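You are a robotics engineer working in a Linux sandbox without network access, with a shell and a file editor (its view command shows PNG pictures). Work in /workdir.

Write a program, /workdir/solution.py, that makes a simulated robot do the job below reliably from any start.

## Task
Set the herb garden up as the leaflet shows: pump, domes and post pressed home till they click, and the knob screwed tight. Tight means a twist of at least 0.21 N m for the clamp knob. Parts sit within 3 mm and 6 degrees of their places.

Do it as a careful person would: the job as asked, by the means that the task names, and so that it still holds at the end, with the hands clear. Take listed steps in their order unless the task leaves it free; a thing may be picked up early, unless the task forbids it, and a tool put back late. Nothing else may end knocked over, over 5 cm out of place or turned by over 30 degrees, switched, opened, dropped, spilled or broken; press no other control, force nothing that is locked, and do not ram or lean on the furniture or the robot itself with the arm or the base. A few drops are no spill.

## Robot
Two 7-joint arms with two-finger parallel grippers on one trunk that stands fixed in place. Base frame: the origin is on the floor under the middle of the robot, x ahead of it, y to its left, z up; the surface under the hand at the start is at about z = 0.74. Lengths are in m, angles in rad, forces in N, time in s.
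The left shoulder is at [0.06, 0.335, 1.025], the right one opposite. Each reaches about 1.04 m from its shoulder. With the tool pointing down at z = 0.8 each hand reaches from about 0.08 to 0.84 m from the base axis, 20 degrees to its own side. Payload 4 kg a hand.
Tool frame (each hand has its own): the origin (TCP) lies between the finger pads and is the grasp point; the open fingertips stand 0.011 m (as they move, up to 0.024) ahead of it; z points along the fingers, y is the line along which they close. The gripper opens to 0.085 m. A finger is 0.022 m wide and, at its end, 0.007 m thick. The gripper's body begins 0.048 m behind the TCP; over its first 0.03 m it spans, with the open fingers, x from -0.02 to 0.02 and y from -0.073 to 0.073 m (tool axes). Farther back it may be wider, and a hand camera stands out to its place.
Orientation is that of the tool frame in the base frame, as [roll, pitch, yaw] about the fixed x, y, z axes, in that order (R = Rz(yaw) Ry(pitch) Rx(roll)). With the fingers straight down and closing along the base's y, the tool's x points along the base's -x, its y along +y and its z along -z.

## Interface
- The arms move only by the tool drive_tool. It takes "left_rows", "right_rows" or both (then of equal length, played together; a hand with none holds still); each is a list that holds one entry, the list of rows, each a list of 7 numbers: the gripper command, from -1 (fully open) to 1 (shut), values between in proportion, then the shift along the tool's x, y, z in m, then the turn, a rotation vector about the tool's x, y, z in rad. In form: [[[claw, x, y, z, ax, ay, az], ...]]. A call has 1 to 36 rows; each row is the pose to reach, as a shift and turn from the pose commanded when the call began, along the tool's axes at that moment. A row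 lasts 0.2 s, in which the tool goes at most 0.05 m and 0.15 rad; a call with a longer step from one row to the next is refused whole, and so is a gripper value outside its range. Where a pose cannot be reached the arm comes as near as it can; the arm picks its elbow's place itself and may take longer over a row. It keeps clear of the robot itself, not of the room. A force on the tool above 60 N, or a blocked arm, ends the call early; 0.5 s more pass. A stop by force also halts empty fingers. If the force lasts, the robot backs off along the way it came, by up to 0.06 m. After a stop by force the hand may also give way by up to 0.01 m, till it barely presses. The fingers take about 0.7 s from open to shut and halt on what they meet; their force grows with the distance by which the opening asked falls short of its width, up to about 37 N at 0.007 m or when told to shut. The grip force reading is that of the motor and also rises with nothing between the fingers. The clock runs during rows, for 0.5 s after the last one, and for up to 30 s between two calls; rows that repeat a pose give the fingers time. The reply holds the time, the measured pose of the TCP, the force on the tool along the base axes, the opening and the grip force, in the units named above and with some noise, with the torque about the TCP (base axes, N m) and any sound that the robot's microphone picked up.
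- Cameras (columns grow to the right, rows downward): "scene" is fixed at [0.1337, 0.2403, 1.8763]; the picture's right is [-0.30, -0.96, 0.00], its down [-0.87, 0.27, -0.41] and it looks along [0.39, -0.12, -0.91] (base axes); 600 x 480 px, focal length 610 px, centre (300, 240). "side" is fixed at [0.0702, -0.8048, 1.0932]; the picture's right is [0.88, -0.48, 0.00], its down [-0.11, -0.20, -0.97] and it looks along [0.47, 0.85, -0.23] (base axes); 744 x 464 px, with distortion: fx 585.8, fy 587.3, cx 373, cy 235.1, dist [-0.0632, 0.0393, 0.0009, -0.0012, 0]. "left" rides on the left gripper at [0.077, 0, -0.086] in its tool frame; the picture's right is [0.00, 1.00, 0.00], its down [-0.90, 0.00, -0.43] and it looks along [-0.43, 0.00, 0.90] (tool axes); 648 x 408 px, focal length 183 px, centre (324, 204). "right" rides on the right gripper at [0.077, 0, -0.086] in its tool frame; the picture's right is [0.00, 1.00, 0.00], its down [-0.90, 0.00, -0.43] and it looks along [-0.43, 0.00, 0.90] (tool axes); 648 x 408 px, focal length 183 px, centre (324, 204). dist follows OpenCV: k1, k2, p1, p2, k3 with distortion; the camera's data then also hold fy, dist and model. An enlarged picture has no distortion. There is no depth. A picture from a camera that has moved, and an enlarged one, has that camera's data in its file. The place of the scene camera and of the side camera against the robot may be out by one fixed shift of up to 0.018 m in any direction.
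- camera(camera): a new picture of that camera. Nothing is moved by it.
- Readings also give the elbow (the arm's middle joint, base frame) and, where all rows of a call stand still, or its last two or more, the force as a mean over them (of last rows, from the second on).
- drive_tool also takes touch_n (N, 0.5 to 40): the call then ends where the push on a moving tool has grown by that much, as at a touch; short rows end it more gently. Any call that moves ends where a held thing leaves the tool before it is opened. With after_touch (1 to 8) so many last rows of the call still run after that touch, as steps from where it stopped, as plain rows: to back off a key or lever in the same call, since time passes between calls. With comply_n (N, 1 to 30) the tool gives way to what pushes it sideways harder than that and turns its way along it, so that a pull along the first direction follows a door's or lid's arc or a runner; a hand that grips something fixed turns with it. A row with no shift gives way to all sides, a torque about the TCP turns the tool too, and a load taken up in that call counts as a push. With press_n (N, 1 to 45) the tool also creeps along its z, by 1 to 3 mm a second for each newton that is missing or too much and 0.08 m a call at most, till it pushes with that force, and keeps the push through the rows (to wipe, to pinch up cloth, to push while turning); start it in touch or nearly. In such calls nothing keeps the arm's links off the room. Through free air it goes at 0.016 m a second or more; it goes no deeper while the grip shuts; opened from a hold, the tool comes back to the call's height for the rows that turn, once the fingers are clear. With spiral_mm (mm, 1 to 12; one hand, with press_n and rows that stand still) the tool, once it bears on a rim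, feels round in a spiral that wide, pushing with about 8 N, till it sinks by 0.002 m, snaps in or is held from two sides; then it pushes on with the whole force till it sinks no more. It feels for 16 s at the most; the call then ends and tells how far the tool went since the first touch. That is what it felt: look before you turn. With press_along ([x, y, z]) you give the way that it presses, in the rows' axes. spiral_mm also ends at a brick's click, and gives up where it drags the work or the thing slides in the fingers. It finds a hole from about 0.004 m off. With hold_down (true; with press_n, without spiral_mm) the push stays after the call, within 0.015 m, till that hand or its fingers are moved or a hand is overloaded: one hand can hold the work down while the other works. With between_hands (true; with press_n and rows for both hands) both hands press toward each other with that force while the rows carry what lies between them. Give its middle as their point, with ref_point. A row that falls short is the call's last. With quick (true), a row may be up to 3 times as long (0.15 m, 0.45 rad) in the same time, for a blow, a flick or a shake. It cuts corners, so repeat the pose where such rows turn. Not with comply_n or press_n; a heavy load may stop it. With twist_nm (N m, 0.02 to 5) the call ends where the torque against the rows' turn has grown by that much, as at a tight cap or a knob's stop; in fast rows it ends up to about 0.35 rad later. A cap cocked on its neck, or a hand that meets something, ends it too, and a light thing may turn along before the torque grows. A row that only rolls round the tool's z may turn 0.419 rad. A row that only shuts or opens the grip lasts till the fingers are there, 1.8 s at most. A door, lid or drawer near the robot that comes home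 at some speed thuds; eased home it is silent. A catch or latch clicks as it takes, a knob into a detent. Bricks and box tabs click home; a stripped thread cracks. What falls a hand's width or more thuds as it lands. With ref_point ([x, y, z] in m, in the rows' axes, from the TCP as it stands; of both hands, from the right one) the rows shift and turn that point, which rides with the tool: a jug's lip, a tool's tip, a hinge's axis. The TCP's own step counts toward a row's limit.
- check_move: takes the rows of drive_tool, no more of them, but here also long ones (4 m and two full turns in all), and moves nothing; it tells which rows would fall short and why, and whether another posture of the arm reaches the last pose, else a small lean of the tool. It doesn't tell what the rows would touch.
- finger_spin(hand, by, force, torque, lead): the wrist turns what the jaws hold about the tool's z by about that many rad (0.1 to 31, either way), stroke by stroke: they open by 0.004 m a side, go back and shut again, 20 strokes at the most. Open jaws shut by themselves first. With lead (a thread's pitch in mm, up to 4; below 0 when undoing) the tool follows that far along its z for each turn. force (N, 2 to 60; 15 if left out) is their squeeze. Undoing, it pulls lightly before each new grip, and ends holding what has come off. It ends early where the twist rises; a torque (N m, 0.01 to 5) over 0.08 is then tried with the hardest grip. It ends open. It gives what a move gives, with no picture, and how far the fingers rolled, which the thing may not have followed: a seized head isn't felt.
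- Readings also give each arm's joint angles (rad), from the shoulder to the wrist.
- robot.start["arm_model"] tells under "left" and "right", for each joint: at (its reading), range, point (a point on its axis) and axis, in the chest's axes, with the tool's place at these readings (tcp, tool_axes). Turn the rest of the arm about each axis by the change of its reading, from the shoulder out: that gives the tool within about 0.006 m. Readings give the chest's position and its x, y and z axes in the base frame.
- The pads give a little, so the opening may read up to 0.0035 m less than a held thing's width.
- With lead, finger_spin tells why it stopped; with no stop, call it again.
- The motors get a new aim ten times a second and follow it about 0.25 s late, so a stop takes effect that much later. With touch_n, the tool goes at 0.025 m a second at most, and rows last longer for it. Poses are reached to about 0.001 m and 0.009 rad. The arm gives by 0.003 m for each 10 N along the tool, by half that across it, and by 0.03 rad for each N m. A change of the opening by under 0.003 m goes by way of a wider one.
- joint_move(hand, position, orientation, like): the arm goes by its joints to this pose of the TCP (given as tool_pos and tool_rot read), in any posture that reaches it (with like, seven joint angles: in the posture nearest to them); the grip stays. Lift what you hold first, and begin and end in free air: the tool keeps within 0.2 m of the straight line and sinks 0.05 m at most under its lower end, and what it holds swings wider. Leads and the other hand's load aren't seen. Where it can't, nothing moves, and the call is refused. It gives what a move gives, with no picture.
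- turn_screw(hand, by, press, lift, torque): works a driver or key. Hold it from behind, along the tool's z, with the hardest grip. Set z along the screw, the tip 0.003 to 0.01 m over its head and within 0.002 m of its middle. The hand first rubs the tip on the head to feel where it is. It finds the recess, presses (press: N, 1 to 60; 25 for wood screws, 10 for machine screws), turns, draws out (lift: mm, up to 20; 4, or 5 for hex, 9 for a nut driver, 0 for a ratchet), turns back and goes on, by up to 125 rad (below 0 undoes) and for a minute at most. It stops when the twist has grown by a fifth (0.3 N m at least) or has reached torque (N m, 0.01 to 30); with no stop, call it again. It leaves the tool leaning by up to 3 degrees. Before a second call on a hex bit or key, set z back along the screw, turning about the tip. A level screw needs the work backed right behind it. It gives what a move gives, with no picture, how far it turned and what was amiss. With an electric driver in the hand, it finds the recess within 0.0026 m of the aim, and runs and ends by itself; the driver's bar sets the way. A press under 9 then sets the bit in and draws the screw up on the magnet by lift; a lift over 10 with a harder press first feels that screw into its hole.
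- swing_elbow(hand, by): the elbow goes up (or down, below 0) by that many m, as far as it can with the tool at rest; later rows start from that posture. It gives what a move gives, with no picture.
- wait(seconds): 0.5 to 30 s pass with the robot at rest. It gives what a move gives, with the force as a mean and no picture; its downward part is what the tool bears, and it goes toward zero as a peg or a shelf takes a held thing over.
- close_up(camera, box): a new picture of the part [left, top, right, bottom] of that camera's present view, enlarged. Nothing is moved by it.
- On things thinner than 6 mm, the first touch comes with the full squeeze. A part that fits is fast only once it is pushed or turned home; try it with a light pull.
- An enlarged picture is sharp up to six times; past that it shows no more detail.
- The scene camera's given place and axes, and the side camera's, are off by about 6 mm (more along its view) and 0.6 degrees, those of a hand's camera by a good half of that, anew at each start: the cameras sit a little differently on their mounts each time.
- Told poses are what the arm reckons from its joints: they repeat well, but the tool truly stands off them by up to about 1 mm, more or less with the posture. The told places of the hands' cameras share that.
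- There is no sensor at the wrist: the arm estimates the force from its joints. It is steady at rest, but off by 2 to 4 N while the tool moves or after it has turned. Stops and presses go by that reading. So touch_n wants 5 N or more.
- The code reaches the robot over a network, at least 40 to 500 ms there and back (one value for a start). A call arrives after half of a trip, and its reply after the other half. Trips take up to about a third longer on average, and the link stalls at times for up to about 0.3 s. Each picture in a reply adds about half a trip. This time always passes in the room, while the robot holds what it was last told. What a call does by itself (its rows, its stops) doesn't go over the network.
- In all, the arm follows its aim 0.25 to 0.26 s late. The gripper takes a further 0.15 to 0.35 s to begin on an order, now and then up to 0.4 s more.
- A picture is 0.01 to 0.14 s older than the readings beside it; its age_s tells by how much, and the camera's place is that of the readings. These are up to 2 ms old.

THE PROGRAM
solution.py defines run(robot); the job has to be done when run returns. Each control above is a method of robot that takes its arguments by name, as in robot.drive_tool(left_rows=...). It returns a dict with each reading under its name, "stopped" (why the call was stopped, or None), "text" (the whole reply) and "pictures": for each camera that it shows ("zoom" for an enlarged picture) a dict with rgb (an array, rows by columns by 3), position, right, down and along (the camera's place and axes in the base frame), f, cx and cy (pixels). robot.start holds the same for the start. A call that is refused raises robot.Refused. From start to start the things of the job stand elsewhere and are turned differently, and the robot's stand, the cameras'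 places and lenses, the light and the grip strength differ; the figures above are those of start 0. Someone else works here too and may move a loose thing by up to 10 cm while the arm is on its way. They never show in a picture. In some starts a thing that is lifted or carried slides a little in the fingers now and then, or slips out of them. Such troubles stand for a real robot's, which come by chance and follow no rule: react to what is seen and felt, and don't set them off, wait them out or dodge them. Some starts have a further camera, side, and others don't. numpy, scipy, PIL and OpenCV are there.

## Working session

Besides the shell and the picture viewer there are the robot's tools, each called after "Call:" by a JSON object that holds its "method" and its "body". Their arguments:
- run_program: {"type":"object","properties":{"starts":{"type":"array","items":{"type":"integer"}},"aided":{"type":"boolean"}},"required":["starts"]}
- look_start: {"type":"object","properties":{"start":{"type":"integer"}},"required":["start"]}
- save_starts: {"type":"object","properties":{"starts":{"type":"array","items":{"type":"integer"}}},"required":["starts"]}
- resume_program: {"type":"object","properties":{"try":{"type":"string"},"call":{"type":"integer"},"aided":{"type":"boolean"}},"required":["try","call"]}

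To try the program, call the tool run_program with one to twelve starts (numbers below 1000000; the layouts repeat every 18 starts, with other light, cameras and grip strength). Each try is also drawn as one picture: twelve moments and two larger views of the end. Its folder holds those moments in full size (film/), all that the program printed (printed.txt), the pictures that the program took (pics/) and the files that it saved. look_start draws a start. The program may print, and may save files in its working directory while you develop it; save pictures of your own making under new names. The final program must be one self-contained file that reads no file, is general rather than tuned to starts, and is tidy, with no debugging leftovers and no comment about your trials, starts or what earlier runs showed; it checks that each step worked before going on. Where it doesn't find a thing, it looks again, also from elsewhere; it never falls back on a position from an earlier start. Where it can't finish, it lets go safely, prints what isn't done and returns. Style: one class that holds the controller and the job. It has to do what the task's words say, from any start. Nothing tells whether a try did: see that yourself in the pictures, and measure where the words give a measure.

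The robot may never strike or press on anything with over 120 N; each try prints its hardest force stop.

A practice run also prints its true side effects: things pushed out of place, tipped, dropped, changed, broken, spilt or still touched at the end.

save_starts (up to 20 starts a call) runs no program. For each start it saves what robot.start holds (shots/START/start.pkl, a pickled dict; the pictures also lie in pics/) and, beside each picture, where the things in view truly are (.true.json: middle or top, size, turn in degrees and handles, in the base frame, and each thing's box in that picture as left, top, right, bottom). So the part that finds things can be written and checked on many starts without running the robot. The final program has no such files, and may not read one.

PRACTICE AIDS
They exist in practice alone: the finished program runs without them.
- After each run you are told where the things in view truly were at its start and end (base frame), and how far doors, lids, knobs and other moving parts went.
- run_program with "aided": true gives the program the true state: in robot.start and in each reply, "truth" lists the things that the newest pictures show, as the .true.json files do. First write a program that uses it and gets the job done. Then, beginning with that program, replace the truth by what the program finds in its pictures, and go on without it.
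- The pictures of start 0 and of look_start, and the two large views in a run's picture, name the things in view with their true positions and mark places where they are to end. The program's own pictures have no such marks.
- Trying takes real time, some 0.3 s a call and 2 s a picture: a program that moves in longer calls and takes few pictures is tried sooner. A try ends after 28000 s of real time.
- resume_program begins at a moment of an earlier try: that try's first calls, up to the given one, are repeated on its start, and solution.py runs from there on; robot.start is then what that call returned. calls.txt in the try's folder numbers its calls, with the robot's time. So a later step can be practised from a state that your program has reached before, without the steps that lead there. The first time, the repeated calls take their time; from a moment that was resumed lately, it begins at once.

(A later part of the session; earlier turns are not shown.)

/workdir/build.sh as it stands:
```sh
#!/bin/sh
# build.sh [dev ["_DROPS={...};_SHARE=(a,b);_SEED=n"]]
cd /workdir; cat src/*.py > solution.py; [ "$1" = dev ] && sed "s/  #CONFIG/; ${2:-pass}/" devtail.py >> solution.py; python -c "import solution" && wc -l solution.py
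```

```bash
cd /workdir; cat src/00_head.py src/20_parts.py src/45_plan.py
```

```text
"""Sets up the herb garden: pump, deck, baskets, plugs, domes, post, hood and clamp knob.

Parts are found by laying their outlines on the pictures. Each one is measured again in the
fingers, together with its seat, and is lowered until it is felt, or heard, to be home.
"""
from functools import lru_cache
from itertools import product
from types import SimpleNamespace as Record

import cv2
import numpy as np
from numpy.linalg import inv, norm
from scipy import ndimage
from scipy.optimize import least_squares
from scipy.spatial import ConvexHull, KDTree
from scipy.spatial.transform import Rotation

MM = 0.001
X, Y, Z = 0, 1, 2
UP = np.array([0.0, 0.0, 1.0])
ROUND = 24                  # the symmetry that stands for a round part

TABLE = 0.74
WORK_AREA = np.array([(0.27, 1.0), (-0.55, 0.75)])      # x and y ranges in which parts are looked for
SPARE_AREA = np.array([(0.38, 0.70), (-0.35, 0.55)])    # and those in which they may be set down

SIDES = {"left": 1, "right": -1}
SHOULDERS = {hand: np.array([0.06, 0.335 * side, 1.025]) for hand, side in SIDES.items()}
UPPER_ARM, FOREARM, WRIST_TO_TCP = 0.4208, 0.3143, 0.3095
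ELBOW_UP = [0.0, 0.2, 0.0, 1.5, 0.0, 1.4, 0.0]
WIDEST = 0.085
WIDER_TO_TAKE, WIDER_TO_LEAVE = 18 * MM, 10 * MM        # the opening beyond a part's width
TILTS = np.radians([-50, -37, -25, -12, 0, 12, 25, 37, 50, 65])
HOVER = 0.075               # the height above a grasp from which the hand looks at the part
AMPLE = 0.025               # a clearance beyond which more is of no use
LONG = 0.06                 # the half length from which a part counts as long
TWIST = 0.3                 # N m on the knob, with a margin over the 0.21 that counts as tight
PATIENCE = 16               # the moves, failed ones included, that one step of the leaflet may take

PROFILE = 40                # samples to each side of an edge
FAINT_EDGE = 0.05           # the change of tone that counts as half an edge
SURE, FOUND, STILL_THERE = 0.6, 0.45, 0.33      # the least scores of a clear, a faint and an expected sighting


# ---------------------------------------------------------------- the kit and the gripper (sizes in mm)

HOLES = (-75, 0, 75)
SOCKET = 66.1
TANK = shape([box(122, 2.25, 0, 80, y=y, fillet=1.5) for y in (-45.6, 45.6)]
             + [box(2.3, 44.8, 0, 80, x=x, fillet=1.5) for x in (-122.7, 122.7)]
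             + [box(122, 45, 0, 8), box(18.1, 18.1, 0, 80, y=SOCKET)],
             [rectangle(12.3, 12.3, 80, y=SOCKET), rectangle(19.6, 16.5, 13.3, x=-37.5)], spacing=3)
PUMP = shape([box(15.9, 13, 0, 20.2, fillet=1.5), lathe((3.7, 20.2), (3.7, 30))], spacing=0.9)
DECK = shape([box(119.2, 42, 0, 12)], [ring(21.7, 12, x) for x in HOLES], spacing=3)
BASKET = shape([lathe((15.8, 0), (21.2, 29), (21.2, 36)), lathe((26.5, 36), (26.5, 38.9)),
                lathe((21.1, 38.9), (21.1, 48), (20.1, 50))], [ring(18.1, 50)])
PLUG = shape([lathe((11.7, 0), (16.35, 26), (16.3, 57.5))])
DOME = shape([lathe((25.1, 0), (25.1, 25.7), (21.15, 35.2))])
POST = shape([box(9.9, 9.9, 0, 169.5), box(5.7, 5.7, 169.5, 189), lathe((2.7, 189), (2.7, 203))])
BLOCK = shape([box(33, 33, 0, 34, fillet=4)], [rectangle(13, 13, 34)])
HOOD = shape([box(108.5, 21.6, 0, 20, fillet=4), box(16, 31.6, 0, 20, y=50.4)],
             [rectangle(98, 3.7, 20), rectangle(6.5, 6.5, 20, y=SOCKET)], spacing=3)
KNOB = shape([lathe((13, 0), (15.05, 4), (15.05, 18), (13.05, 20))], spacing=1.5)
SHUT_FINGERS = shape([box(11, 2.475, -13.6, 20.4, y=y) for y in (-3.225, 3.225)]
                     + [np.vstack([box(7.5, 12.55, -13, 11.7), rectangle(7.5, 10.5, 16.7)])], spacing=0.5)
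LEAFLET = shape([carry(pose(7 * MM * UP, (np.pi / 3, 0, 0)),
                       np.vstack([box(210, 148.5, -4, 0, y=148.5), rectangle(170, 125, -40, y=125)]))], spacing=5)
IN_BLOCK = pose(6 * MM * UP)
HANGING = pose((0, 0.6 * MM, -3 * MM), (0.052, 0, 0))      # the hood on the post, until the knob is tight


def grip_at(point, width, below, axis=None, lean=180, cost=0.0):
    """A way to hold a part: at a point, closing along one of its axes (any across it if it is round).

    The fingertips may reach so far below the point, and the fingers lean by so many degrees.
    """
    return Record(point=np.array(point) * MM, width=width * MM, below=below * MM, axis=axis,
                  lean=np.radians(lean), cost=cost)


def kind_of(name, body, colour=None, symmetry=1, count=1, grips=(), rests=((0, 0),), leans=(), clicks=False):
    """A kind of thing, with the turns about x and y, in degrees, at which it may rest or lean on another."""
    def on_table(turn):
        frame = pose(turn=np.radians([*turn, 0]))
        x, y, _ = carry(frame, body.middle)
        return shifted(frame, (-x, -y, TABLE - carry(frame, body.corners)[:, 2].min()))

    return Record(name=name, body=body, colour=colour, symmetry=symmetry, count=count, grips=grips,
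                  rests=list(map(on_table, rests)), leans=list(map(on_table, leans)), clicks=clicks)


PACKED_POST = kind_of("packed post", joined([(BLOCK, inv(IN_BLOCK)), (POST, np.eye(4))]), symmetry=4)
EMPTY_BLOCK = kind_of("block", BLOCK)
STANDING_LEAFLET = kind_of("leaflet", LEAFLET, "pale")
KINDS = {kind.name: kind for kind in [          # in the order in which they are looked for
    kind_of("tank", TANK, "pale",
            grips=[grip_at((0, 70, 68), 36.6, 10, X, 70, 0.5),
                   *(grip_at((x, y, 72), 4.7, 8, Y, 70) for x, y in ((0, -45.6), (-40, 45.6), (40, 45.6))),
                   *(grip_at((x, 0, 76), 4.7, 6, X, 30) for x in (-122.6, 122.6))]),
    kind_of("deck", DECK, "green", 2, leans=[(0, 9), (0, 18), (0, 27), (18, 0), (36, 0), (15, 15), (-15, 15)],
            grips=[grip_at((x, 0, 7), 34.9, 5.5, X, 8) for x in (-38, 38)]),
    kind_of("hood", HOOD, "pale", leans=product((-22, 0, 22), (-24, -12, 0, 12, 24)),
            grips=[grip_at((0, 37, 10), 32, 8, X, 40),
                   *(grip_at((x, 0, 10), 44, 8, Y, 55, abs(x) / 60) for x in (-60, -32, 32, 60))]),
    kind_of("pump", PUMP, "blue", 2, clicks=True, rests=[(0, 0), (90, 0), (0, 90), (133, 0), (0, 141)],
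            grips=[grip_at((0, 0, 15), 32, 7, X), grip_at((0, 0, 12), 26, 9, Y)]),
    kind_of("knob", KNOB, "green", ROUND, rests=[(0, 0), (0, 90)], grips=[grip_at((0, 0, 11), 30.3, 8)]),
    kind_of("basket", BASKET, "dark", ROUND, 3, rests=[(0, 0), (0, 73.4), (0, 180)],
            grips=[grip_at((0, 0, 45), 41.8, 6), grip_at((0, 0, 37.5), 53, 25, cost=1.5)]),
    kind_of("dome", DOME, "pale", ROUND, 3, clicks=True, rests=[(0, 0), (0, 90), (0, 180)],
            grips=[grip_at((0, 0, 17), 50.6, 11)]),
    kind_of("plug", PLUG, "dark", ROUND, 3, rests=[(0, 0), (0, 90), (0, 180)],
            grips=[grip_at((0, 0, 53), 32.5, 5), grip_at((0, 0, 40), 32.5, 25, cost=1),
                   grip_at((0, 0, 28.8), 57.7, 25, Z, cost=3)]),
    kind_of("post", POST, None, 4, clicks=True, rests=[(0, 90)], leans=product([0], range(62, 119, 7)),
            grips=[grip_at((0, 0, z), 20, 12, axis, cost=(158 - z) / 25) for z in (158, 105, 50) for axis in (X, Y)])]}
ELBOW_ROOM = shape([lathe((100, -50), (100, 50))], spacing=20)


def is_packed(thing):
    return thing.kind.name == "post" and stands(thing.frame) and thing.frame[2, 3] < TABLE + 0.02


def leaflet_steps():
    """Each part's seat in the tank's axes, with the step that bears it.

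    Three heights over the seat go with it: below the first a part has gone in, at the second it is
    about to meet the seat's rim, and at the third it clears all the rest.
    """
    def step(name, position, host, heights):
        home, entry, lift = np.array(heights) * MM
        return Record(kind=KINDS[name], seat=pose(np.array(position) * MM), host=host, home=home, entry=entry,
                      lift=lift, sag=HANGING if name == "hood" else np.eye(4), doubts=0)

    tank = step("tank", (0, 0, 0), None, (0, 0, 0))
    pump = step("pump", (-37.5, 0, 8), tank, (3.7, 11, 87))
    deck = step("deck", (0, 0, 68), tank, (3, 17, 32))
    baskets = [step("basket", (x, 0, 44), deck, (4.5, 22, 66)) for x in HOLES]
    plugs = [step("plug", (x, 0, 48), basket, (4, 36, 80)) for x, basket in zip(HOLES, baskets)]
    domes = [step("dome", (x, 0, 83), basket, (5.3, 16, 55)) for x, basket in zip(HOLES, baskets)]
    post = step("post", (0, SOCKET, 45), tank, (6, 40, 93))
    hood = step("hood", (0, 0, 215), post, (4, 24, 50))
    knob = step("knob", (0, SOCKET, 241), post, (3.7, 11, 22))
    return [tank, pump, deck, *baskets, *plugs, *domes, post, hood, knob]


# Before these steps, the hand that carries that part must reach these points of the tank with upright fingers.
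UPRIGHT_WORK = {"pump": ("deck", np.array([(0, 0, 125)]) * MM),
                "post": ("hood", np.array([(0, 37, 290), (0, SOCKET, 300)]) * MM)}


def fingertip(opening):
    """How far the fingertips stand ahead of the TCP, in m."""
    return np.sqrt((57 * MM) ** 2 - (opening / 2 - 6.4 * MM) ** 2) - 33 * MM


@lru_cache(maxsize=None)
def gripper(opening):
    """The fingers, their links and the palm, in the tool's axes."""
    def slab(half_x, near, far, z):
        return rectangle(half_x, (far - near) / 2, z, y=(far + near) / 2)

    pad, tip = opening / 2 / MM, fingertip(opening) / MM
    finger = np.vstack([slab(11, pad, pad + 7, tip), slab(11, pad, pad + 13, tip - 14),
                        slab(14, pad, pad + 13, tip - 42)])
    links = np.vstack([slab(14, pad, pad + 32, tip - 42), slab(20, 8, 73, -80)])
    return shape([finger, finger * (1, -1, 1), links, links * (1, -1, 1), box(20, 25, -80, -48)], spacing=8)


HAND_BALLS = np.array([(80, 0, -98, 28), (50, 0, -125, 20), (0, 0, -105, 40)]      # x, y, z, radius
                      + [(0, 0, z, 50) for z in range(-350, -140, 40)]) * MM
HAND_CAMERA = pose((0.0767, 0, -0.0865), (-0.3485, -0.3485, 1.5423))
KNUCKLES = shape([box(13.5, 15, -40, -16)])


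# ---------------------------------------------------------------- planning

def excess(values, easy, limit):
    """A cost that is 0 up to the easy value, 1 at the limit and infinite beyond it."""
    share = np.maximum((values - easy) / (limit - easy), 0)
    return np.where(share > 1, np.inf, share ** 2)


def strain(hand, tools):
    """How hard each tool pose is for the arm with its elbow up; infinite where it is out of reach."""
    tools = np.reshape(tools, (-1, 4, 4))
    wrist = tools[:, :3, 3] - WRIST_TO_TCP * tools[:, :3, 2]
    arm, to_other_arm = wrist - SHOULDERS[hand], norm(wrist[:, :2] - SHOULDERS[hand][:2] * (1, -1), axis=1)
    length, azimuth = norm(arm, axis=1), np.arctan2(arm[:, 1], arm[:, 0])
    droop = np.arccos(np.clip((FOREARM ** 2 + length ** 2 - UPPER_ARM ** 2) / (2 * FOREARM * length), -1, 1))
    slope = np.arcsin(arm[:, 2] / length) - droop
    forearm = np.c_[np.cos(slope) * np.cos(azimuth), np.cos(slope) * np.sin(azimuth), np.sin(slope)]
    x, y, z = np.einsum("ni,nij->jn", forearm, tools[:, :3, :3])
    bend, roll = np.arccos(np.clip(z, -1, 1)), np.abs(np.arctan2(y, x))
    return (2 * excess(length, 0.67, 0.727) + excess(length, 0.34, 0.27) + excess(roll, 0.8, 2.4)
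            + excess(bend, 1.7, 1.95) + excess(bend, 0.5, 0.2)
            + excess(to_other_arm, 0.4, 0.28) + excess(wrist[:, 0], 0.2, 0.12))


def hand_balls(opening, load=None):
    """The hand, and the part that it holds, as balls (x, y, z, radius) in the tool's axes."""
    points = [gripper(opening).corners, gripper(opening).points]
    if load:
        outline = load.part.kind.body.points
        points.append(carry(load.hold, outline[::len(outline) // 150 + 1]))
    return np.vstack([np.pad(np.vstack(points), ((0, 0), (0, 1))), HAND_BALLS])


def clearances(balls, tools, obstacles):
    """For each tool pose, the balls' clearance from the table and then from each obstacle."""
    tools = np.reshape(tools, (-1, 4, 4))
    centres = balls[:, :3] @ tools[:, :3, :3].transpose(0, 2, 1) + tools[:, None, :3, 3]
    radii = np.broadcast_to(balls[:, 3], centres.shape[:2])
    result = [np.minimum((centres[..., 2] - radii).min(axis=1) - TABLE, AMPLE)]
    for body, frame in obstacles:
        near = np.abs(carry(inv(frame), centres) - body.middle) - body.half < (radii + AMPLE)[..., None]
        near = near.all(axis=-1)
        gaps = np.full(near.shape, AMPLE)
        if near.any():
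            gaps[near] = distance_to(body, frame, centres[near]) - radii[near]
        result.append(gaps.min(axis=1, initial=AMPLE))
    return np.array(result).T


def effort(hand, tools, opening, obstacles, lift):
    """The cost of working at each tool pose and of coming down to it from the height of lift."""
    costs = (strain(hand, tools) + strain(hand, raised(tools, lift))) / 2
    able = np.isfinite(costs)
    gaps = clearances(hand_balls(opening), tools[able], obstacles)
    costs[able] += np.where(gaps[:, 0] < MM, np.inf, 2 * excess(gaps[:, 1:], 12 * MM, 0.5 * MM).sum(axis=1))
    return costs


def closing_ways(frame, grip):
    """The lines along which the fingers may close for that grip, each with the pose that the part then takes.

    A lying part can be taken aslant: it rolls into line with the pads.
    """
    if abs(frame[2, 2]) > 0.9:
        ways = [(frame, copy[:3, grip.axis or X]) for copy in turned(frame, ROUND if grip.axis is None else 2)]
    else:
        level = np.cross(UP, frame[:3, 2]) / norm(frame[:2, 2]) @ frame[:3, :3]
        axis = level if grip.axis is None else np.eye(3)[grip.axis]
        rolled = [frame @ pose(turn=(0, 0, roll)) for roll in np.radians([0, -12, 12, -24, 24])]
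        ways = [(copy, sign * copy[:3, :3] @ axis) for copy, sign in product(rolled, (1, -1))]
    return [(copy, line) for copy, line in ways if abs(line[2]) < 0.6]


def grasps(part, grip):
    """The ways to take a part by that grip, each with a cost that grows as the pads' hold gets slighter."""
    floor = carry(part.frame, part.kind.body.corners)[:, 2].min() + 1.5 * MM
    tips = np.vstack([gripper(grip.width + extra).corners for extra in (0, WIDER_TO_LEAVE)])
    balls = hand_balls(grip.width + WIDER_TO_LEAVE)
    palm, fallen, found = balls[balls[:, 2] < -0.04], not stands(part.frame), []
    for (frame, (x, y, z)), tilt in product(closing_ways(part.frame, grip), TILTS):
        tool = tool_pose(carry(frame, grip.point), np.arctan2(x, -y), tilt, -np.arcsin(z))
        sine, _, cosine = tool[:3, :3].T @ frame[:3, 2] * (1, 1, -1)
        lean = np.arccos(np.clip(cosine, -1, 1))
        aside, depth = 0, 10 * MM
        if cosine > 0.3:
            aside = np.clip(11 * MM - (grip.below - 4 * MM * cosine) / (abs(sine) + 1e-6), 0, 6 * MM)
            depth = np.clip((grip.below - (11 * MM - aside) * abs(sine)) / cosine, 2 * MM, 14 * MM)
        tool = tool @ pose((aside * np.sign(sine), 0, depth - fingertip(grip.width)))
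        too_low = max(floor - carry(tool, tips)[:, 2].min(), 0)
        tool = over(tool, too_low)
        if lean <= grip.lean and clearances(palm, tool, [(part.kind.body, frame)])[0, 1] > 2 * MM:
            cost = grip.cost + 25 * z ** 2 + 100 * too_low + (lean ** 2 + 1.5 * fallen) * 24 * MM / grip.below
            found.append(Record(part=part, grip=grip, grasp=inv(part.frame) @ tool, hold=inv(tool) @ frame, cost=cost))
    return found


def best_transfer(part, targets, obstacles, lift, surcharges=0.0):
    """The cheapest hand, grasp and target with which to bring a part to one of the target poses."""
    options, best = [], None
    for grip in part.kind.grips:
        ways = grasps(part, grip)
        tools = np.reshape([part.frame @ way.grasp for way in ways], (-1, 4, 4))
        openings = grip.width + np.array([WIDER_TO_TAKE, WIDER_TO_LEAVE])
        for hand in SIDES:
            costs = np.transpose([effort(hand, tools, opening, obstacles, HOVER) for opening in openings]) + (0, 2)
            options += [changed(way, hand=hand, opening=openings[pair.argmin()], cost=way.cost + pair.min())
                        for way, pair in zip(ways, costs) if np.isfinite(pair.min())]
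    for option in sorted(options, key=lambda option: option.cost):
        if best and option.cost + np.min(surcharges) >= best.cost:
            break
        tools, opening = targets @ inv(option.hold), option.grip.width + WIDER_TO_LEAVE
        costs = option.cost + surcharges + effort(option.hand, tools, opening, obstacles, lift)
        if costs.min() < (best.cost if best else np.inf):
            best = changed(option, target=targets[costs.argmin()], cost=costs.min())
    return best


def spare_places(part, rest, obstacles):
    """Poses in which a part can rest on the table with room all round, each with a surcharge.

    They are best within reach of both arms and near the part; if it is to lie, with its top away from the robot.
    """
    spots = grid(SPARE_AREA, 0.03)
    places = np.vstack([turned(pose(spot), 12) @ rest for spot in spots])
    outline = part.kind.body.points
    balls = np.pad(outline[::len(outline) // 80 + 1], ((0, 0), (0, 1)), constant_values=0.015)
    room = clearances(balls, places, obstacles)[:, 1:].min(axis=1, initial=AMPLE)
    reach = np.max([norm((spots - shoulder)[:, :2], axis=1) for shoulder in SHOULDERS.values()], axis=0)
    crowding = sum(np.maximum(0.13 - distance_to(*other, spots + TABLE * UP), 0) for other in obstacles)
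    way = norm((spots - part.frame[:3, 3])[:, :2], axis=1)
    surcharges = (np.repeat(20 * np.maximum(reach - 0.6, 0) + 8 * crowding + way, 12)
                  + 2 * excess(room, AMPLE, 0) + 3 * (norm(rest[:2, 2]) - places[:, 0, 2]))
    best = (12 * np.argsort(surcharges.reshape(-1, 12), axis=0)[:40:2] + np.arange(12)).ravel()
    best = best[np.isfinite(surcharges[best])]
    if not len(best):
        raise RuntimeError(f"there is no room to set the {part.kind.name} down")
    return places[best], surcharges[best]


def turned(frame, count):
    """A pose and its copies, turned evenly about its own z axis."""
    return np.array([frame @ upright((0, 0, 0), 2 * np.pi * k / count) for k in range(count)])


def route(hand, start, goal, balls, obstacles, step):
    """Tool poses from start to goal, round the shoulder and over the obstacles; None if there is no way."""
    shoulder = SHOULDERS[hand] * (1, 1, 0)

    def encode(tool):
        x, y, z = tool[:3, 3] - shoulder
        azimuth, heading = np.arctan2(y, x), heading_of(tool)
        lean = turn_of(inv(tool_pose((0, 0, 0), heading)) @ tool)
        return np.array([np.hypot(x, y), azimuth, z, wrap(heading - azimuth), *lean])

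    def decode(state):
        radius, azimuth, z, heading = state[:4]
        position = shoulder + (radius * np.cos(azimuth), radius * np.sin(azimuth), z)
        return tool_pose(position, azimuth + heading) @ pose(turn=state[4:])

    def aloft(state, height, lean):
        state = np.r_[state[:2], max(height, state[2]), state[3], lean * state[4:]]
        while state[0] > 0.45 and np.isinf(strain(hand, decode(state))[0]):
            state[0] -= 0.01
        return state

    def leg(first, second):
        turn = abs(second[1] + second[3] - first[1] - first[3]) + norm(second[4:] - first[4:])
        length = norm((second - first)[:3] * (1, max(first[0], second[0]), 1))
        count = int(max(length / step, turn / 0.13) + 0.999)
        return [decode(first + (second - first) * k / count) for k in range(1, count + 1)]

    first, last = encode(start), encode(goal)
    wanted = 0.8 * clearances(balls, [start, goal], obstacles).min(axis=0)
    best, least_lack = None, 10 * MM
    for height, lean in product(np.arange(max(first[2], last[2]), 1.3, 0.03), (1, 0)):
        states = [first, aloft(first, height, lean), aloft(last, height, lean), last]
        tools = [tool for pair in zip(states, states[1:]) for tool in leg(*pair)] + [goal]
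        lack = np.max(wanted - clearances(balls, tools, obstacles).min(axis=0))
        if lack < least_lack and np.isfinite(strain(hand, tools[2:])).all():
            best, least_lack = tools, lack
            if lack <= MM:
                break
    return best
```

```bash
cd /workdir; ./build.sh dev
```

```text
1643 solution.py
```

Call:
{"method": "run_program", "body": {"starts": [13,16,17,10,11,12,14,15], "aided": true}}

```text
start 13: the program ran to its end; ended at 884 s after 318 calls; force stops 0; side effects: none; picture: runs/020_start13/film.png
truly, at the start (base frame, m): herb garden tank middle [0.642, 0.074, 0.78], turned -90.0 degrees; planting deck middle [0.467, 0.372, 0.746], turned -54.0 degrees; net basket middle [0.504, 0.156, 0.765], turned -143.0 degrees; basil seed plug middle [0.765, 0.109, 0.769], turned -135.0 degrees; net basket middle [0.607, -0.378, 0.765], turned 77.0 degrees; basil seed plug middle [0.755, -0.11, 0.769], turned 119.0 degrees; net basket middle [0.74, -0.222, 0.765], turned 66.0 degrees; basil seed plug middle [0.814, -0.35, 0.769], turned -155.0 degrees; grow light hood middle [0.733, 0.429, 0.75], turned -5.0 degrees; water pump middle [0.348, 0.145, 0.755], turned -90.0 degrees; grow dome middle [0.409, -0.257, 0.76], turned -11.0 degrees; grow dome middle [0.506, 0.04, 0.76], turned 164.0 degrees; grow dome middle [0.556, -0.273, 0.76], turned 154.0 degrees; lamp post middle [0.696, 0.263, 0.847], turned -80.0 degrees; clamp knob middle [0.619, -0.122, 0.75], turned 87.0 degrees; packing block middle [0.696, 0.263, 0.757], turned -80.0 degrees
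truly, at the end (base frame, m): herb garden tank middle [0.586, 0.076, 0.78], turned -89.0 degrees; planting deck middle [0.568, 0.076, 0.814], turned -89.0 degrees; net basket middle [0.568, 0.15, 0.809], turned -157.0 degrees; basil seed plug middle [0.568, 0.15, 0.817], turned -165.0 degrees; net basket middle [0.57, 0.001, 0.809], turned 166.0 degrees; basil seed plug middle [0.567, 0.075, 0.817], turned 135.0 degrees; net basket middle [0.568, 0.075, 0.809], turned 61.0 degrees; basil seed plug middle [0.57, 0.001, 0.817], turned -139.0 degrees; grow light hood middle [0.598, 0.077, 0.965], turned -91.0 degrees; water pump middle [0.568, 0.113, 0.763], turned -89.0 degrees; grow dome middle [0.568, 0.075, 0.843], turned 35.0 degrees; grow dome middle [0.568, 0.15, 0.843], turned 120.0 degrees; grow dome middle [0.57, 0.001, 0.843], turned 170.0 degrees; lamp post middle [0.634, 0.076, 0.887], turned -89.0 degrees; clamp knob middle [0.634, 0.076, 0.985], turned 99.0 degrees

start 16: the program ran to its end; ended at 1017 s after 378 calls; force stops 0; side effects: none; picture: runs/020_start16/film.png
truly, at the start (base frame, m): herb garden tank middle [0.666, 0.118, 0.78], turned -6.0 degrees; planting deck middle [0.43, 0.38, 0.746], turned 5.0 degrees; net basket middle [0.449, -0.112, 0.765], turned -156.0 degrees; basil seed plug middle [0.477, -0.021, 0.769], turned -58.0 degrees; net basket middle [0.477, -0.21, 0.765], turned -131.0 degrees; basil seed plug middle [0.553, -0.016, 0.769], turned -88.0 degrees; net basket middle [0.506, -0.366, 0.765], turned -48.0 degrees; basil seed plug middle [0.641, -0.4, 0.769], turned -124.0 degrees; grow light hood middle [0.694, 0.434, 0.75], turned 6.0 degrees; water pump middle [0.666, -0.075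, 0.755], turned -144.0 degrees; grow dome middle [0.771, -0.041, 0.76], turned 29.0 degrees; grow dome middle [0.701, -0.247, 0.76], turned -107.0 degrees; grow dome middle [0.791, -0.189, 0.76], turned -172.0 degrees; lamp post middle [0.676, 0.284, 0.847], turned -94.0 degrees; clamp knob middle [0.515, 0.263, 0.75], turned 40.0 degrees; packing block middle [0.676, 0.284, 0.757], turned -94.0 degrees
truly, at the end (base frame, m): herb garden tank middle [0.666, 0.118, 0.78], turned -6.0 degrees; planting deck middle [0.664, 0.101, 0.814], turned 174.0 degrees; net basket middle [0.59, 0.108, 0.809], turned -132.0 degrees; basil seed plug middle [0.664, 0.101, 0.817], turned -49.0 degrees; net basket middle [0.664, 0.1, 0.809], turned -99.0 degrees; basil seed plug middle [0.591, 0.108, 0.817], turned -85.0 degrees; net basket middle [0.739, 0.093, 0.809], turned -52.0 degrees; basil seed plug middle [0.738, 0.094, 0.817], turned 28.0 degrees; grow light hood middle [0.667, 0.13, 0.965], turned -7.0 degrees; water pump middle [0.627, 0.104, 0.763], turned 174.0 degrees; grow dome middle [0.59, 0.108, 0.843], turned 37.0 degrees; grow dome middle [0.739, 0.093, 0.843], turned -114.0 degrees; grow dome middle [0.664, 0.1, 0.843], turned -163.0 degrees; lamp post middle [0.671, 0.166, 0.887], turned -96.0 degrees; clamp knob middle [0.671, 0.166, 0.985], turned 125.0 degrees

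start 17: the program ran to its end; ended at 898 s after 294 calls; force stops 0; side effects: none; picture: runs/020_start17/film.png
truly, at the start (base frame, m): herb garden tank middle [0.688, 0.26, 0.78], turned -90.0 degrees; planting deck middle [0.432, 0.525, 0.746], turned 20.0 degrees; net basket middle [0.807, 0.255, 0.765], turned 101.0 degrees; basil seed plug middle [0.491, -0.01, 0.769], turned 135.0 degrees; net basket middle [0.557, 0.267, 0.765], turned -165.0 degrees; basil seed plug middle [0.516, 0.062, 0.769], turned -33.0 degrees; net basket middle [0.575, -0.036, 0.765], turned 31.0 degrees; basil seed plug middle [0.778, -0.188, 0.769], turned -103.0 degrees; grow light hood middle [0.775, 0.626, 0.75], turned -97.0 degrees; water pump middle [0.5, 0.389, 0.755], turned -133.0 degrees; grow dome middle [0.362, -0.05, 0.76], turned -140.0 degrees; grow dome middle [0.789, 0.073, 0.76], turned 95.0 degrees; grow dome middle [0.677, 0.019, 0.76], turned -3.0 degrees; lamp post middle [0.736, 0.444, 0.847], turned -77.0 degrees; clamp knob middle [0.462, 0.267, 0.75], turned 59.0 degrees; packing block middle [0.736, 0.444, 0.757], turned -77.0 degrees
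truly, at the end (base frame, m): herb garden tank middle [0.629, 0.263, 0.78], turned -89.0 degrees; planting deck middle [0.612, 0.263, 0.814], turned -89.0 degrees; net basket middle [0.612, 0.264, 0.809], turned 72.0 degrees; basil seed plug middle [0.613, 0.264, 0.817], turned 166.0 degrees; net basket middle [0.611, 0.339, 0.809], turned -179.0 degrees; basil seed plug middle [0.612, 0.339, 0.817], turned -18.0 degrees; net basket middle [0.613, 0.189, 0.809], turned 33.0 degrees; basil seed plug middle [0.613, 0.188, 0.817], turned -72.0 degrees; grow light hood middle [0.641, 0.263, 0.965], turned -90.0 degrees; water pump middle [0.61, 0.3, 0.763], turned -88.0 degrees; grow dome middle [0.613, 0.189, 0.843], turned -108.0 degrees; grow dome middle [0.611, 0.339, 0.843], turned 80.0 degrees; grow dome middle [0.612, 0.264, 0.843], turned -17.0 degrees; lamp post middle [0.677, 0.263, 0.887], turned -89.0 degrees; clamp knob middle [0.677, 0.263, 0.985], turned 86.0 degrees

start 10: the program ran to its end; ended at 901 s after 307 calls; force stops 0; side effects: none; picture: runs/020_start10/film.png
truly, at the start (base frame, m): herb garden tank middle [0.74, 0.117, 0.78], turned -89.0 degrees; planting deck middle [0.45, 0.298, 0.746], turned 7.0 degrees; net basket middle [0.582, 0.1, 0.765], turned 125.0 degrees; basil seed plug middle [0.686, -0.064, 0.769], turned 133.0 degrees; net basket middle [0.755, -0.297, 0.765], turned -34.0 degrees; basil seed plug middle [0.848, -0.191, 0.769], turned -17.0 degrees; net basket middle [0.485, 0.13, 0.765], turned 164.0 degrees; basil seed plug middle [0.519, -0.21, 0.769], turned 68.0 degrees; grow light hood middle [0.706, 0.397, 0.75], turned -90.0 degrees; water pump middle [0.618, 0.192, 0.755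], turned 94.0 degrees; grow dome middle [0.563, -0.021, 0.76], turned 89.0 degrees; grow dome middle [0.815, -0.085, 0.76], turned 155.0 degrees; grow dome middle [0.432, -0.243, 0.76], turned -78.0 degrees; lamp post middle [0.893, 0.221, 0.847], turned -70.0 degrees; clamp knob middle [0.681, -0.297, 0.75], turned -129.0 degrees
truly, at the end (base frame, m): herb garden tank middle [0.603, 0.119, 0.78], turned -89.0 degrees; planting deck middle [0.585, 0.119, 0.814], turned 91.0 degrees; net basket middle [0.585, 0.119, 0.809], turned 95.0 degrees; basil seed plug middle [0.583, 0.194, 0.817], turned 119.0 degrees; net basket middle [0.587, 0.044, 0.809], turned -2.0 degrees; basil seed plug middle [0.585, 0.119, 0.817], turned -1.0 degrees; net basket middle [0.584, 0.194, 0.809], turned -179.0 degrees; basil seed plug middle [0.586, 0.045, 0.817], turned 100.0 degrees; grow light hood middle [0.616, 0.12, 0.965], turned -91.0 degrees; water pump middle [0.585, 0.156, 0.763], turned 91.0 degrees; grow dome middle [0.584, 0.194, 0.843], turned 90.0 degrees; grow dome middle [0.585, 0.119, 0.843], turned -175.0 degrees; grow dome middle [0.587, 0.044, 0.843], turned -17.0 degrees; lamp post middle [0.651, 0.119, 0.887], turned -89.0 degrees; clamp knob middle [0.651, 0.119, 0.985], turned -82.0 degrees

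start 11: the program ran to its end; ended at 824 s after 305 calls; force stops 0; side effects: none; picture: runs/020_start11/film.png
truly, at the start (base frame, m): herb garden tank middle [0.759, 0.15, 0.78], turned -79.0 degrees; planting deck middle [0.463, 0.487, 0.746], turned -100.0 degrees; net basket middle [0.571, 0.335, 0.765], turned -80.0 degrees; basil seed plug middle [0.512, 0.144, 0.769], turned -152.0 degrees; net basket middle [0.408, 0.121, 0.765], turned -137.0 degrees; basil seed plug middle [0.806, -0.046, 0.769], turned -25.0 degrees; net basket middle [0.619, 0.138, 0.765], turned -168.0 degrees; basil seed plug middle [0.616, -0.207, 0.769], turned -177.0 degrees; grow light hood middle [0.744, 0.57, 0.75], turned -88.0 degrees; water pump middle [0.717, 0.357, 0.755], turned 82.0 degrees; grow dome middle [0.704, -0.126, 0.76], turned -88.0 degrees; grow dome middle [0.585, 0.023, 0.76], turned -98.0 degrees; grow dome middle [0.504, 0.004, 0.76], turned -62.0 degrees; lamp post middle [0.839, 0.471, 0.847], turned -87.0 degrees; clamp knob middle [0.524, -0.127, 0.75], turned 112.0 degrees
truly, at the end (base frame, m): herb garden tank middle [0.622, 0.153, 0.78], turned -75.0 degrees; planting deck middle [0.604, 0.149, 0.814], turned -75.0 degrees; net basket middle [0.584, 0.222, 0.809], turned -88.0 degrees; basil seed plug middle [0.585, 0.223, 0.817], turned -148.0 degrees; net basket middle [0.623, 0.076, 0.809], turned -167.0 degrees; basil seed plug middle [0.602, 0.148, 0.817], turned -25.0 degrees; net basket middle [0.603, 0.149, 0.809], turned 147.0 degrees; basil seed plug middle [0.624, 0.076, 0.817], turned 169.0 degrees; grow light hood middle [0.633, 0.157, 0.965], turned -77.0 degrees; water pump middle [0.595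, 0.185, 0.763], turned 104.0 degrees; grow dome middle [0.623, 0.076, 0.843], turned -103.0 degrees; grow dome middle [0.584, 0.222, 0.843], turned -91.0 degrees; grow dome middle [0.603, 0.149, 0.843], turned -93.0 degrees; lamp post middle [0.668, 0.166, 0.887], turned -75.0 degrees; clamp knob middle [0.668, 0.166, 0.985], turned -176.0 degrees

start 12: the program ran to its end; ended at 1614 s after 540 calls; force stops 0; side effects: none; picture: runs/020_start12/film.png
truly, at the start (base frame, m): herb garden tank middle [0.674, 0.089, 0.78], turned 97.0 degrees; planting deck middle [0.519, 0.396, 0.746], turned -133.0 degrees; net basket middle [0.354, -0.107, 0.765], turned -2.0 degrees; basil seed plug middle [0.528, 0.176, 0.769], turned -20.0 degrees; net basket middle [0.717, -0.23, 0.765], turned -31.0 degrees; basil seed plug middle [0.453, -0.054, 0.769], turned 52.0 degrees; net basket middle [0.632, -0.359, 0.765], turned -79.0 degrees; basil seed plug middle [0.59, -0.217, 0.769], turned 15.0 degrees; grow light hood middle [0.719, 0.37, 0.75], turned -96.0 degrees; water pump middle [0.587, -0.113, 0.755], turned -30.0 degrees; grow dome middle [0.677, -0.13, 0.76], turned -16.0 degrees; grow dome middle [0.541, -0.353, 0.76], turned -151.0 degrees; grow dome middle [0.722, -0.333, 0.76], turned -153.0 degrees; lamp post middle [0.846, 0.298, 0.847], turned -65.0 degrees; clamp knob middle [0.524, -0.109, 0.75], turned -111.0 degrees
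truly, at the end (base frame, m): herb garden tank middle [0.654, 0.089, 0.78], turned 97.0 degrees; planting deck middle [0.672, 0.091, 0.814], turned -83.0 degrees; net basket middle [0.662, 0.165, 0.809], turned -9.0 degrees; basil seed plug middle [0.662, 0.165, 0.817], turned -12.0 degrees; net basket middle [0.671, 0.091, 0.809], turned -8.0 degrees; basil seed plug middle [0.671, 0.09, 0.817], turned -97.0 degrees; net basket middle [0.681, 0.017, 0.809], turned -43.0 degrees; basil seed plug middle [0.68, 0.018, 0.817], turned 7.0 degrees; grow light hood middle [0.642, 0.087, 0.965], turned 96.0 degrees; water pump middle [0.677, 0.054, 0.763], turned -83.0 degrees; grow dome middle [0.662, 0.165, 0.843], turned -39.0 degrees; grow dome middle [0.681, 0.017, 0.843], turned -83.0 degrees; grow dome middle [0.671, 0.091, 0.843], turned -130.0 degrees; lamp post middle [0.607, 0.083, 0.887], turned 7.0 degrees; clamp knob middle [0.607, 0.083, 0.985], turned -109.0 degrees

start 14: the program ran to its end; ended at 939 s after 323 calls; force stops 0; side effects: none; picture: runs/020_start14/film.png
truly, at the start (base frame, m): herb garden tank middle [0.637, -0.008, 0.78], turned -2.0 degrees; planting deck middle [0.471, 0.4, 0.746], turned -122.0 degrees; net basket middle [0.683, -0.334, 0.765], turned -68.0 degrees; basil seed plug middle [0.573, 0.165, 0.769], turned -157.0 degrees; net basket middle [0.397, -0.037, 0.765], turned 176.0 degrees; basil seed plug middle [0.777, -0.294, 0.769], turned 12.0 degrees; net basket middle [0.52, -0.188, 0.765], turned 55.0 degrees; basil seed plug middle [0.709, -0.231, 0.769], turned -83.0 degrees; grow light hood middle [0.751, 0.425, 0.75], turned -73.0 degrees; water pump middle [0.475, 0.018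, 0.755], turned 179.0 degrees; grow dome middle [0.753, 0.112, 0.76], turned -83.0 degrees; grow dome middle [0.666, -0.164, 0.76], turned -10.0 degrees; grow dome middle [0.57, -0.298, 0.76], turned -99.0 degrees; lamp post middle [0.879, 0.241, 0.847], turned -66.0 degrees; clamp knob middle [0.393, 0.076, 0.75], turned -97.0 degrees
truly, at the end (base frame, m): herb garden tank middle [0.604, -0.005, 0.78], turned -1.0 degrees; planting deck middle [0.604, -0.023, 0.814], turned 179.0 degrees; net basket middle [0.68, -0.024, 0.809], turned -54.0 degrees; basil seed plug middle [0.531, -0.022, 0.817], turned -158.0 degrees; net basket middle [0.53, -0.022, 0.809], turned -170.0 degrees; basil seed plug middle [0.681, -0.024, 0.817], turned 42.0 degrees; net basket middle [0.605, -0.023, 0.809], turned 98.0 degrees; basil seed plug middle [0.607, -0.023, 0.817], turned -83.0 degrees; grow light hood middle [0.604, 0.007, 0.965], turned -1.0 degrees; water pump middle [0.566, -0.023, 0.763], turned 179.0 degrees; grow dome middle [0.53, -0.022, 0.843], turned -84.0 degrees; grow dome middle [0.605, -0.023, 0.843], turned 6.0 degrees; grow dome middle [0.68, -0.024, 0.843], turned -40.0 degrees; lamp post middle [0.604, 0.043, 0.887], turned -90.0 degrees; clamp knob middle [0.604, 0.043, 0.985], turned -152.0 degrees

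start 15: the program ran to its end; ended at 913 s after 299 calls; force stops 0; side effects: none; picture: runs/020_start15/film.png
truly, at the start (base frame, m): herb garden tank middle [0.7, 0.2, 0.78], turned -23.0 degrees; planting deck middle [0.468, 0.412, 0.746], turned 166.0 degrees; net basket middle [0.438, -0.064, 0.765], turned 158.0 degrees; basil seed plug middle [0.731, -0.011, 0.769], turned -159.0 degrees; net basket middle [0.665, -0.332, 0.765], turned 107.0 degrees; basil seed plug middle [0.711, -0.131, 0.769], turned -130.0 degrees; net basket middle [0.526, -0.171, 0.765], turned -37.0 degrees; basil seed plug middle [0.524, 0.032, 0.769], turned 8.0 degrees; grow light hood middle [0.689, 0.471, 0.75], turned -88.0 degrees; water pump middle [0.487, 0.193, 0.755], turned 23.0 degrees; grow dome middle [0.789, -0.122, 0.76], turned -112.0 degrees; grow dome middle [0.409, 0.076, 0.76], turned -110.0 degrees; grow dome middle [0.759, -0.272, 0.76], turned -24.0 degrees; lamp post middle [0.802, 0.381, 0.847], turned -98.0 degrees; clamp knob middle [0.578, -0.033, 0.75], turned 51.0 degrees; packing block middle [0.802, 0.381, 0.757], turned -98.0 degrees
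truly, at the end (base frame, m): herb garden tank middle [0.664, 0.2, 0.78], turned -22.0 degrees; planting deck middle [0.658, 0.184, 0.814], turned 158.0 degrees; net basket middle [0.589, 0.212, 0.809], turned -163.0 degrees; basil seed plug middle [0.659, 0.185, 0.817], turned -121.0 degrees; net basket middle [0.728, 0.157, 0.809], turned 100.0 degrees; basil seed plug middle [0.727, 0.157, 0.817], turned -138.0 degrees; net basket middle [0.659, 0.185, 0.809], turned 2.0 degrees; basil seed plug middle [0.588, 0.213, 0.817], turned 17.0 degrees; grow light hood middle [0.669, 0.212, 0.965], turned -22.0 degrees; water pump middle [0.623, 0.198, 0.763], turned 158.0 degrees; grow dome middle [0.659, 0.185, 0.843], turned -89.0 degrees; grow dome middle [0.589, 0.212, 0.843], turned -86.0 degrees; grow dome middle [0.728, 0.157, 0.843], turned 44.0 degrees; lamp post middle [0.682, 0.245, 0.887], turned -112.0 degrees; clamp knob middle [0.682, 0.245, 0.985], turned 106.0 degrees
```

```bash
cd /workdir; python tools/sum.py 020 14; ls v | head -50; ls runs/020_start13; cat runs/020_start13/printed.txt | tail -20
```

```text
== 020_start10 PU DE BA BA BA PL PL PL DO DO DO pull PO ? HO KN END left [] tight True cpu 64
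== 020_start11 pull PU DE BA BA BA PL PL PL DO DO DO pull PO HO*2 KN END left [] tight True cpu 69
== 020_start12 PU DE BA BA BA PL 
  #151 miss plug <plug 468 -03 757 l90> {plu@163 0.87 l90 e1} (plug l90>0 t-37>53) PL PL DO DO DO pull PO-FAIL#323*15 PO-FAIL#357*15 PO-FAIL#374*5 PO-FAIL#383 
  #384 post does not go onto its seat 
  #401 miss post <post 858 302 784 l90> {pos@413 0.81 l90 e1} {pac@413 0.37 l0 e0} none:post (post l90>90 t24>25) (post l90>0 t-25>65) PO*3 HO-FAIL#493*15 HO*5 KN END left [] tight True cpu 136
== 020_start13 PU 
  #57 deck SLIP dt 2.3 d [1, -1, 75] {dec@69 0.85 l0 e1} DE BA BA BA PL PL PL DO DO DO pull PO HO KN END left [] tight True cpu 81
== 020_start14 none:pump (pump l0>0 t0>-0) PU DE BA BA BA PL PL PL DO DO DO pull PO*5 HO KN@ END left [] tight True cpu 74
== 020_start15 PU DE BA BA BA PL PL PL DO DO DO pull PO ? HO KN END left [] tight True cpu 68
== 020_start16 PU DE BA BA BA 
  #132 plug SLIP dt 1.7 d [0, 0, 75] <plug 634 -344 757 l90> {plu@145 0.89 l90 e1} (plug l90>0 t50>-40) PL PL 
  #206 miss plug {plu@218 0.91 l0 e0} PL DO DO DO PO 
  #312 hood SLIP dt 2.1 d [0, 0, 75] {hoo@324 0.82 l0 e1} HO*5 KN END left [] tight True cpu 111
== 020_start17 PU@ DE BA BA BA PL PL PL DO DO DO pull PO HO KN END left [] tight True cpu 70
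a.png
b.png
c.png
leaf0.npy
leaf1.npy
leaf10.npy
leaf11.npy
leaf12.npy
leaf13.npy
leaf14.npy
leaf15.npy
leaf16.npy
leaf17.npy
leaf2.npy
leaf3.npy
leaf4.npy
leaf5.npy
leaf6.npy
leaf7.npy
leaf8.npy
leaf9.npy
mount4.npy
mount7.npy
mount8.npy
s.png
calls.txt
dev.pkl
film
film.png
log.txt
pics
printed.txt
solution.py
```

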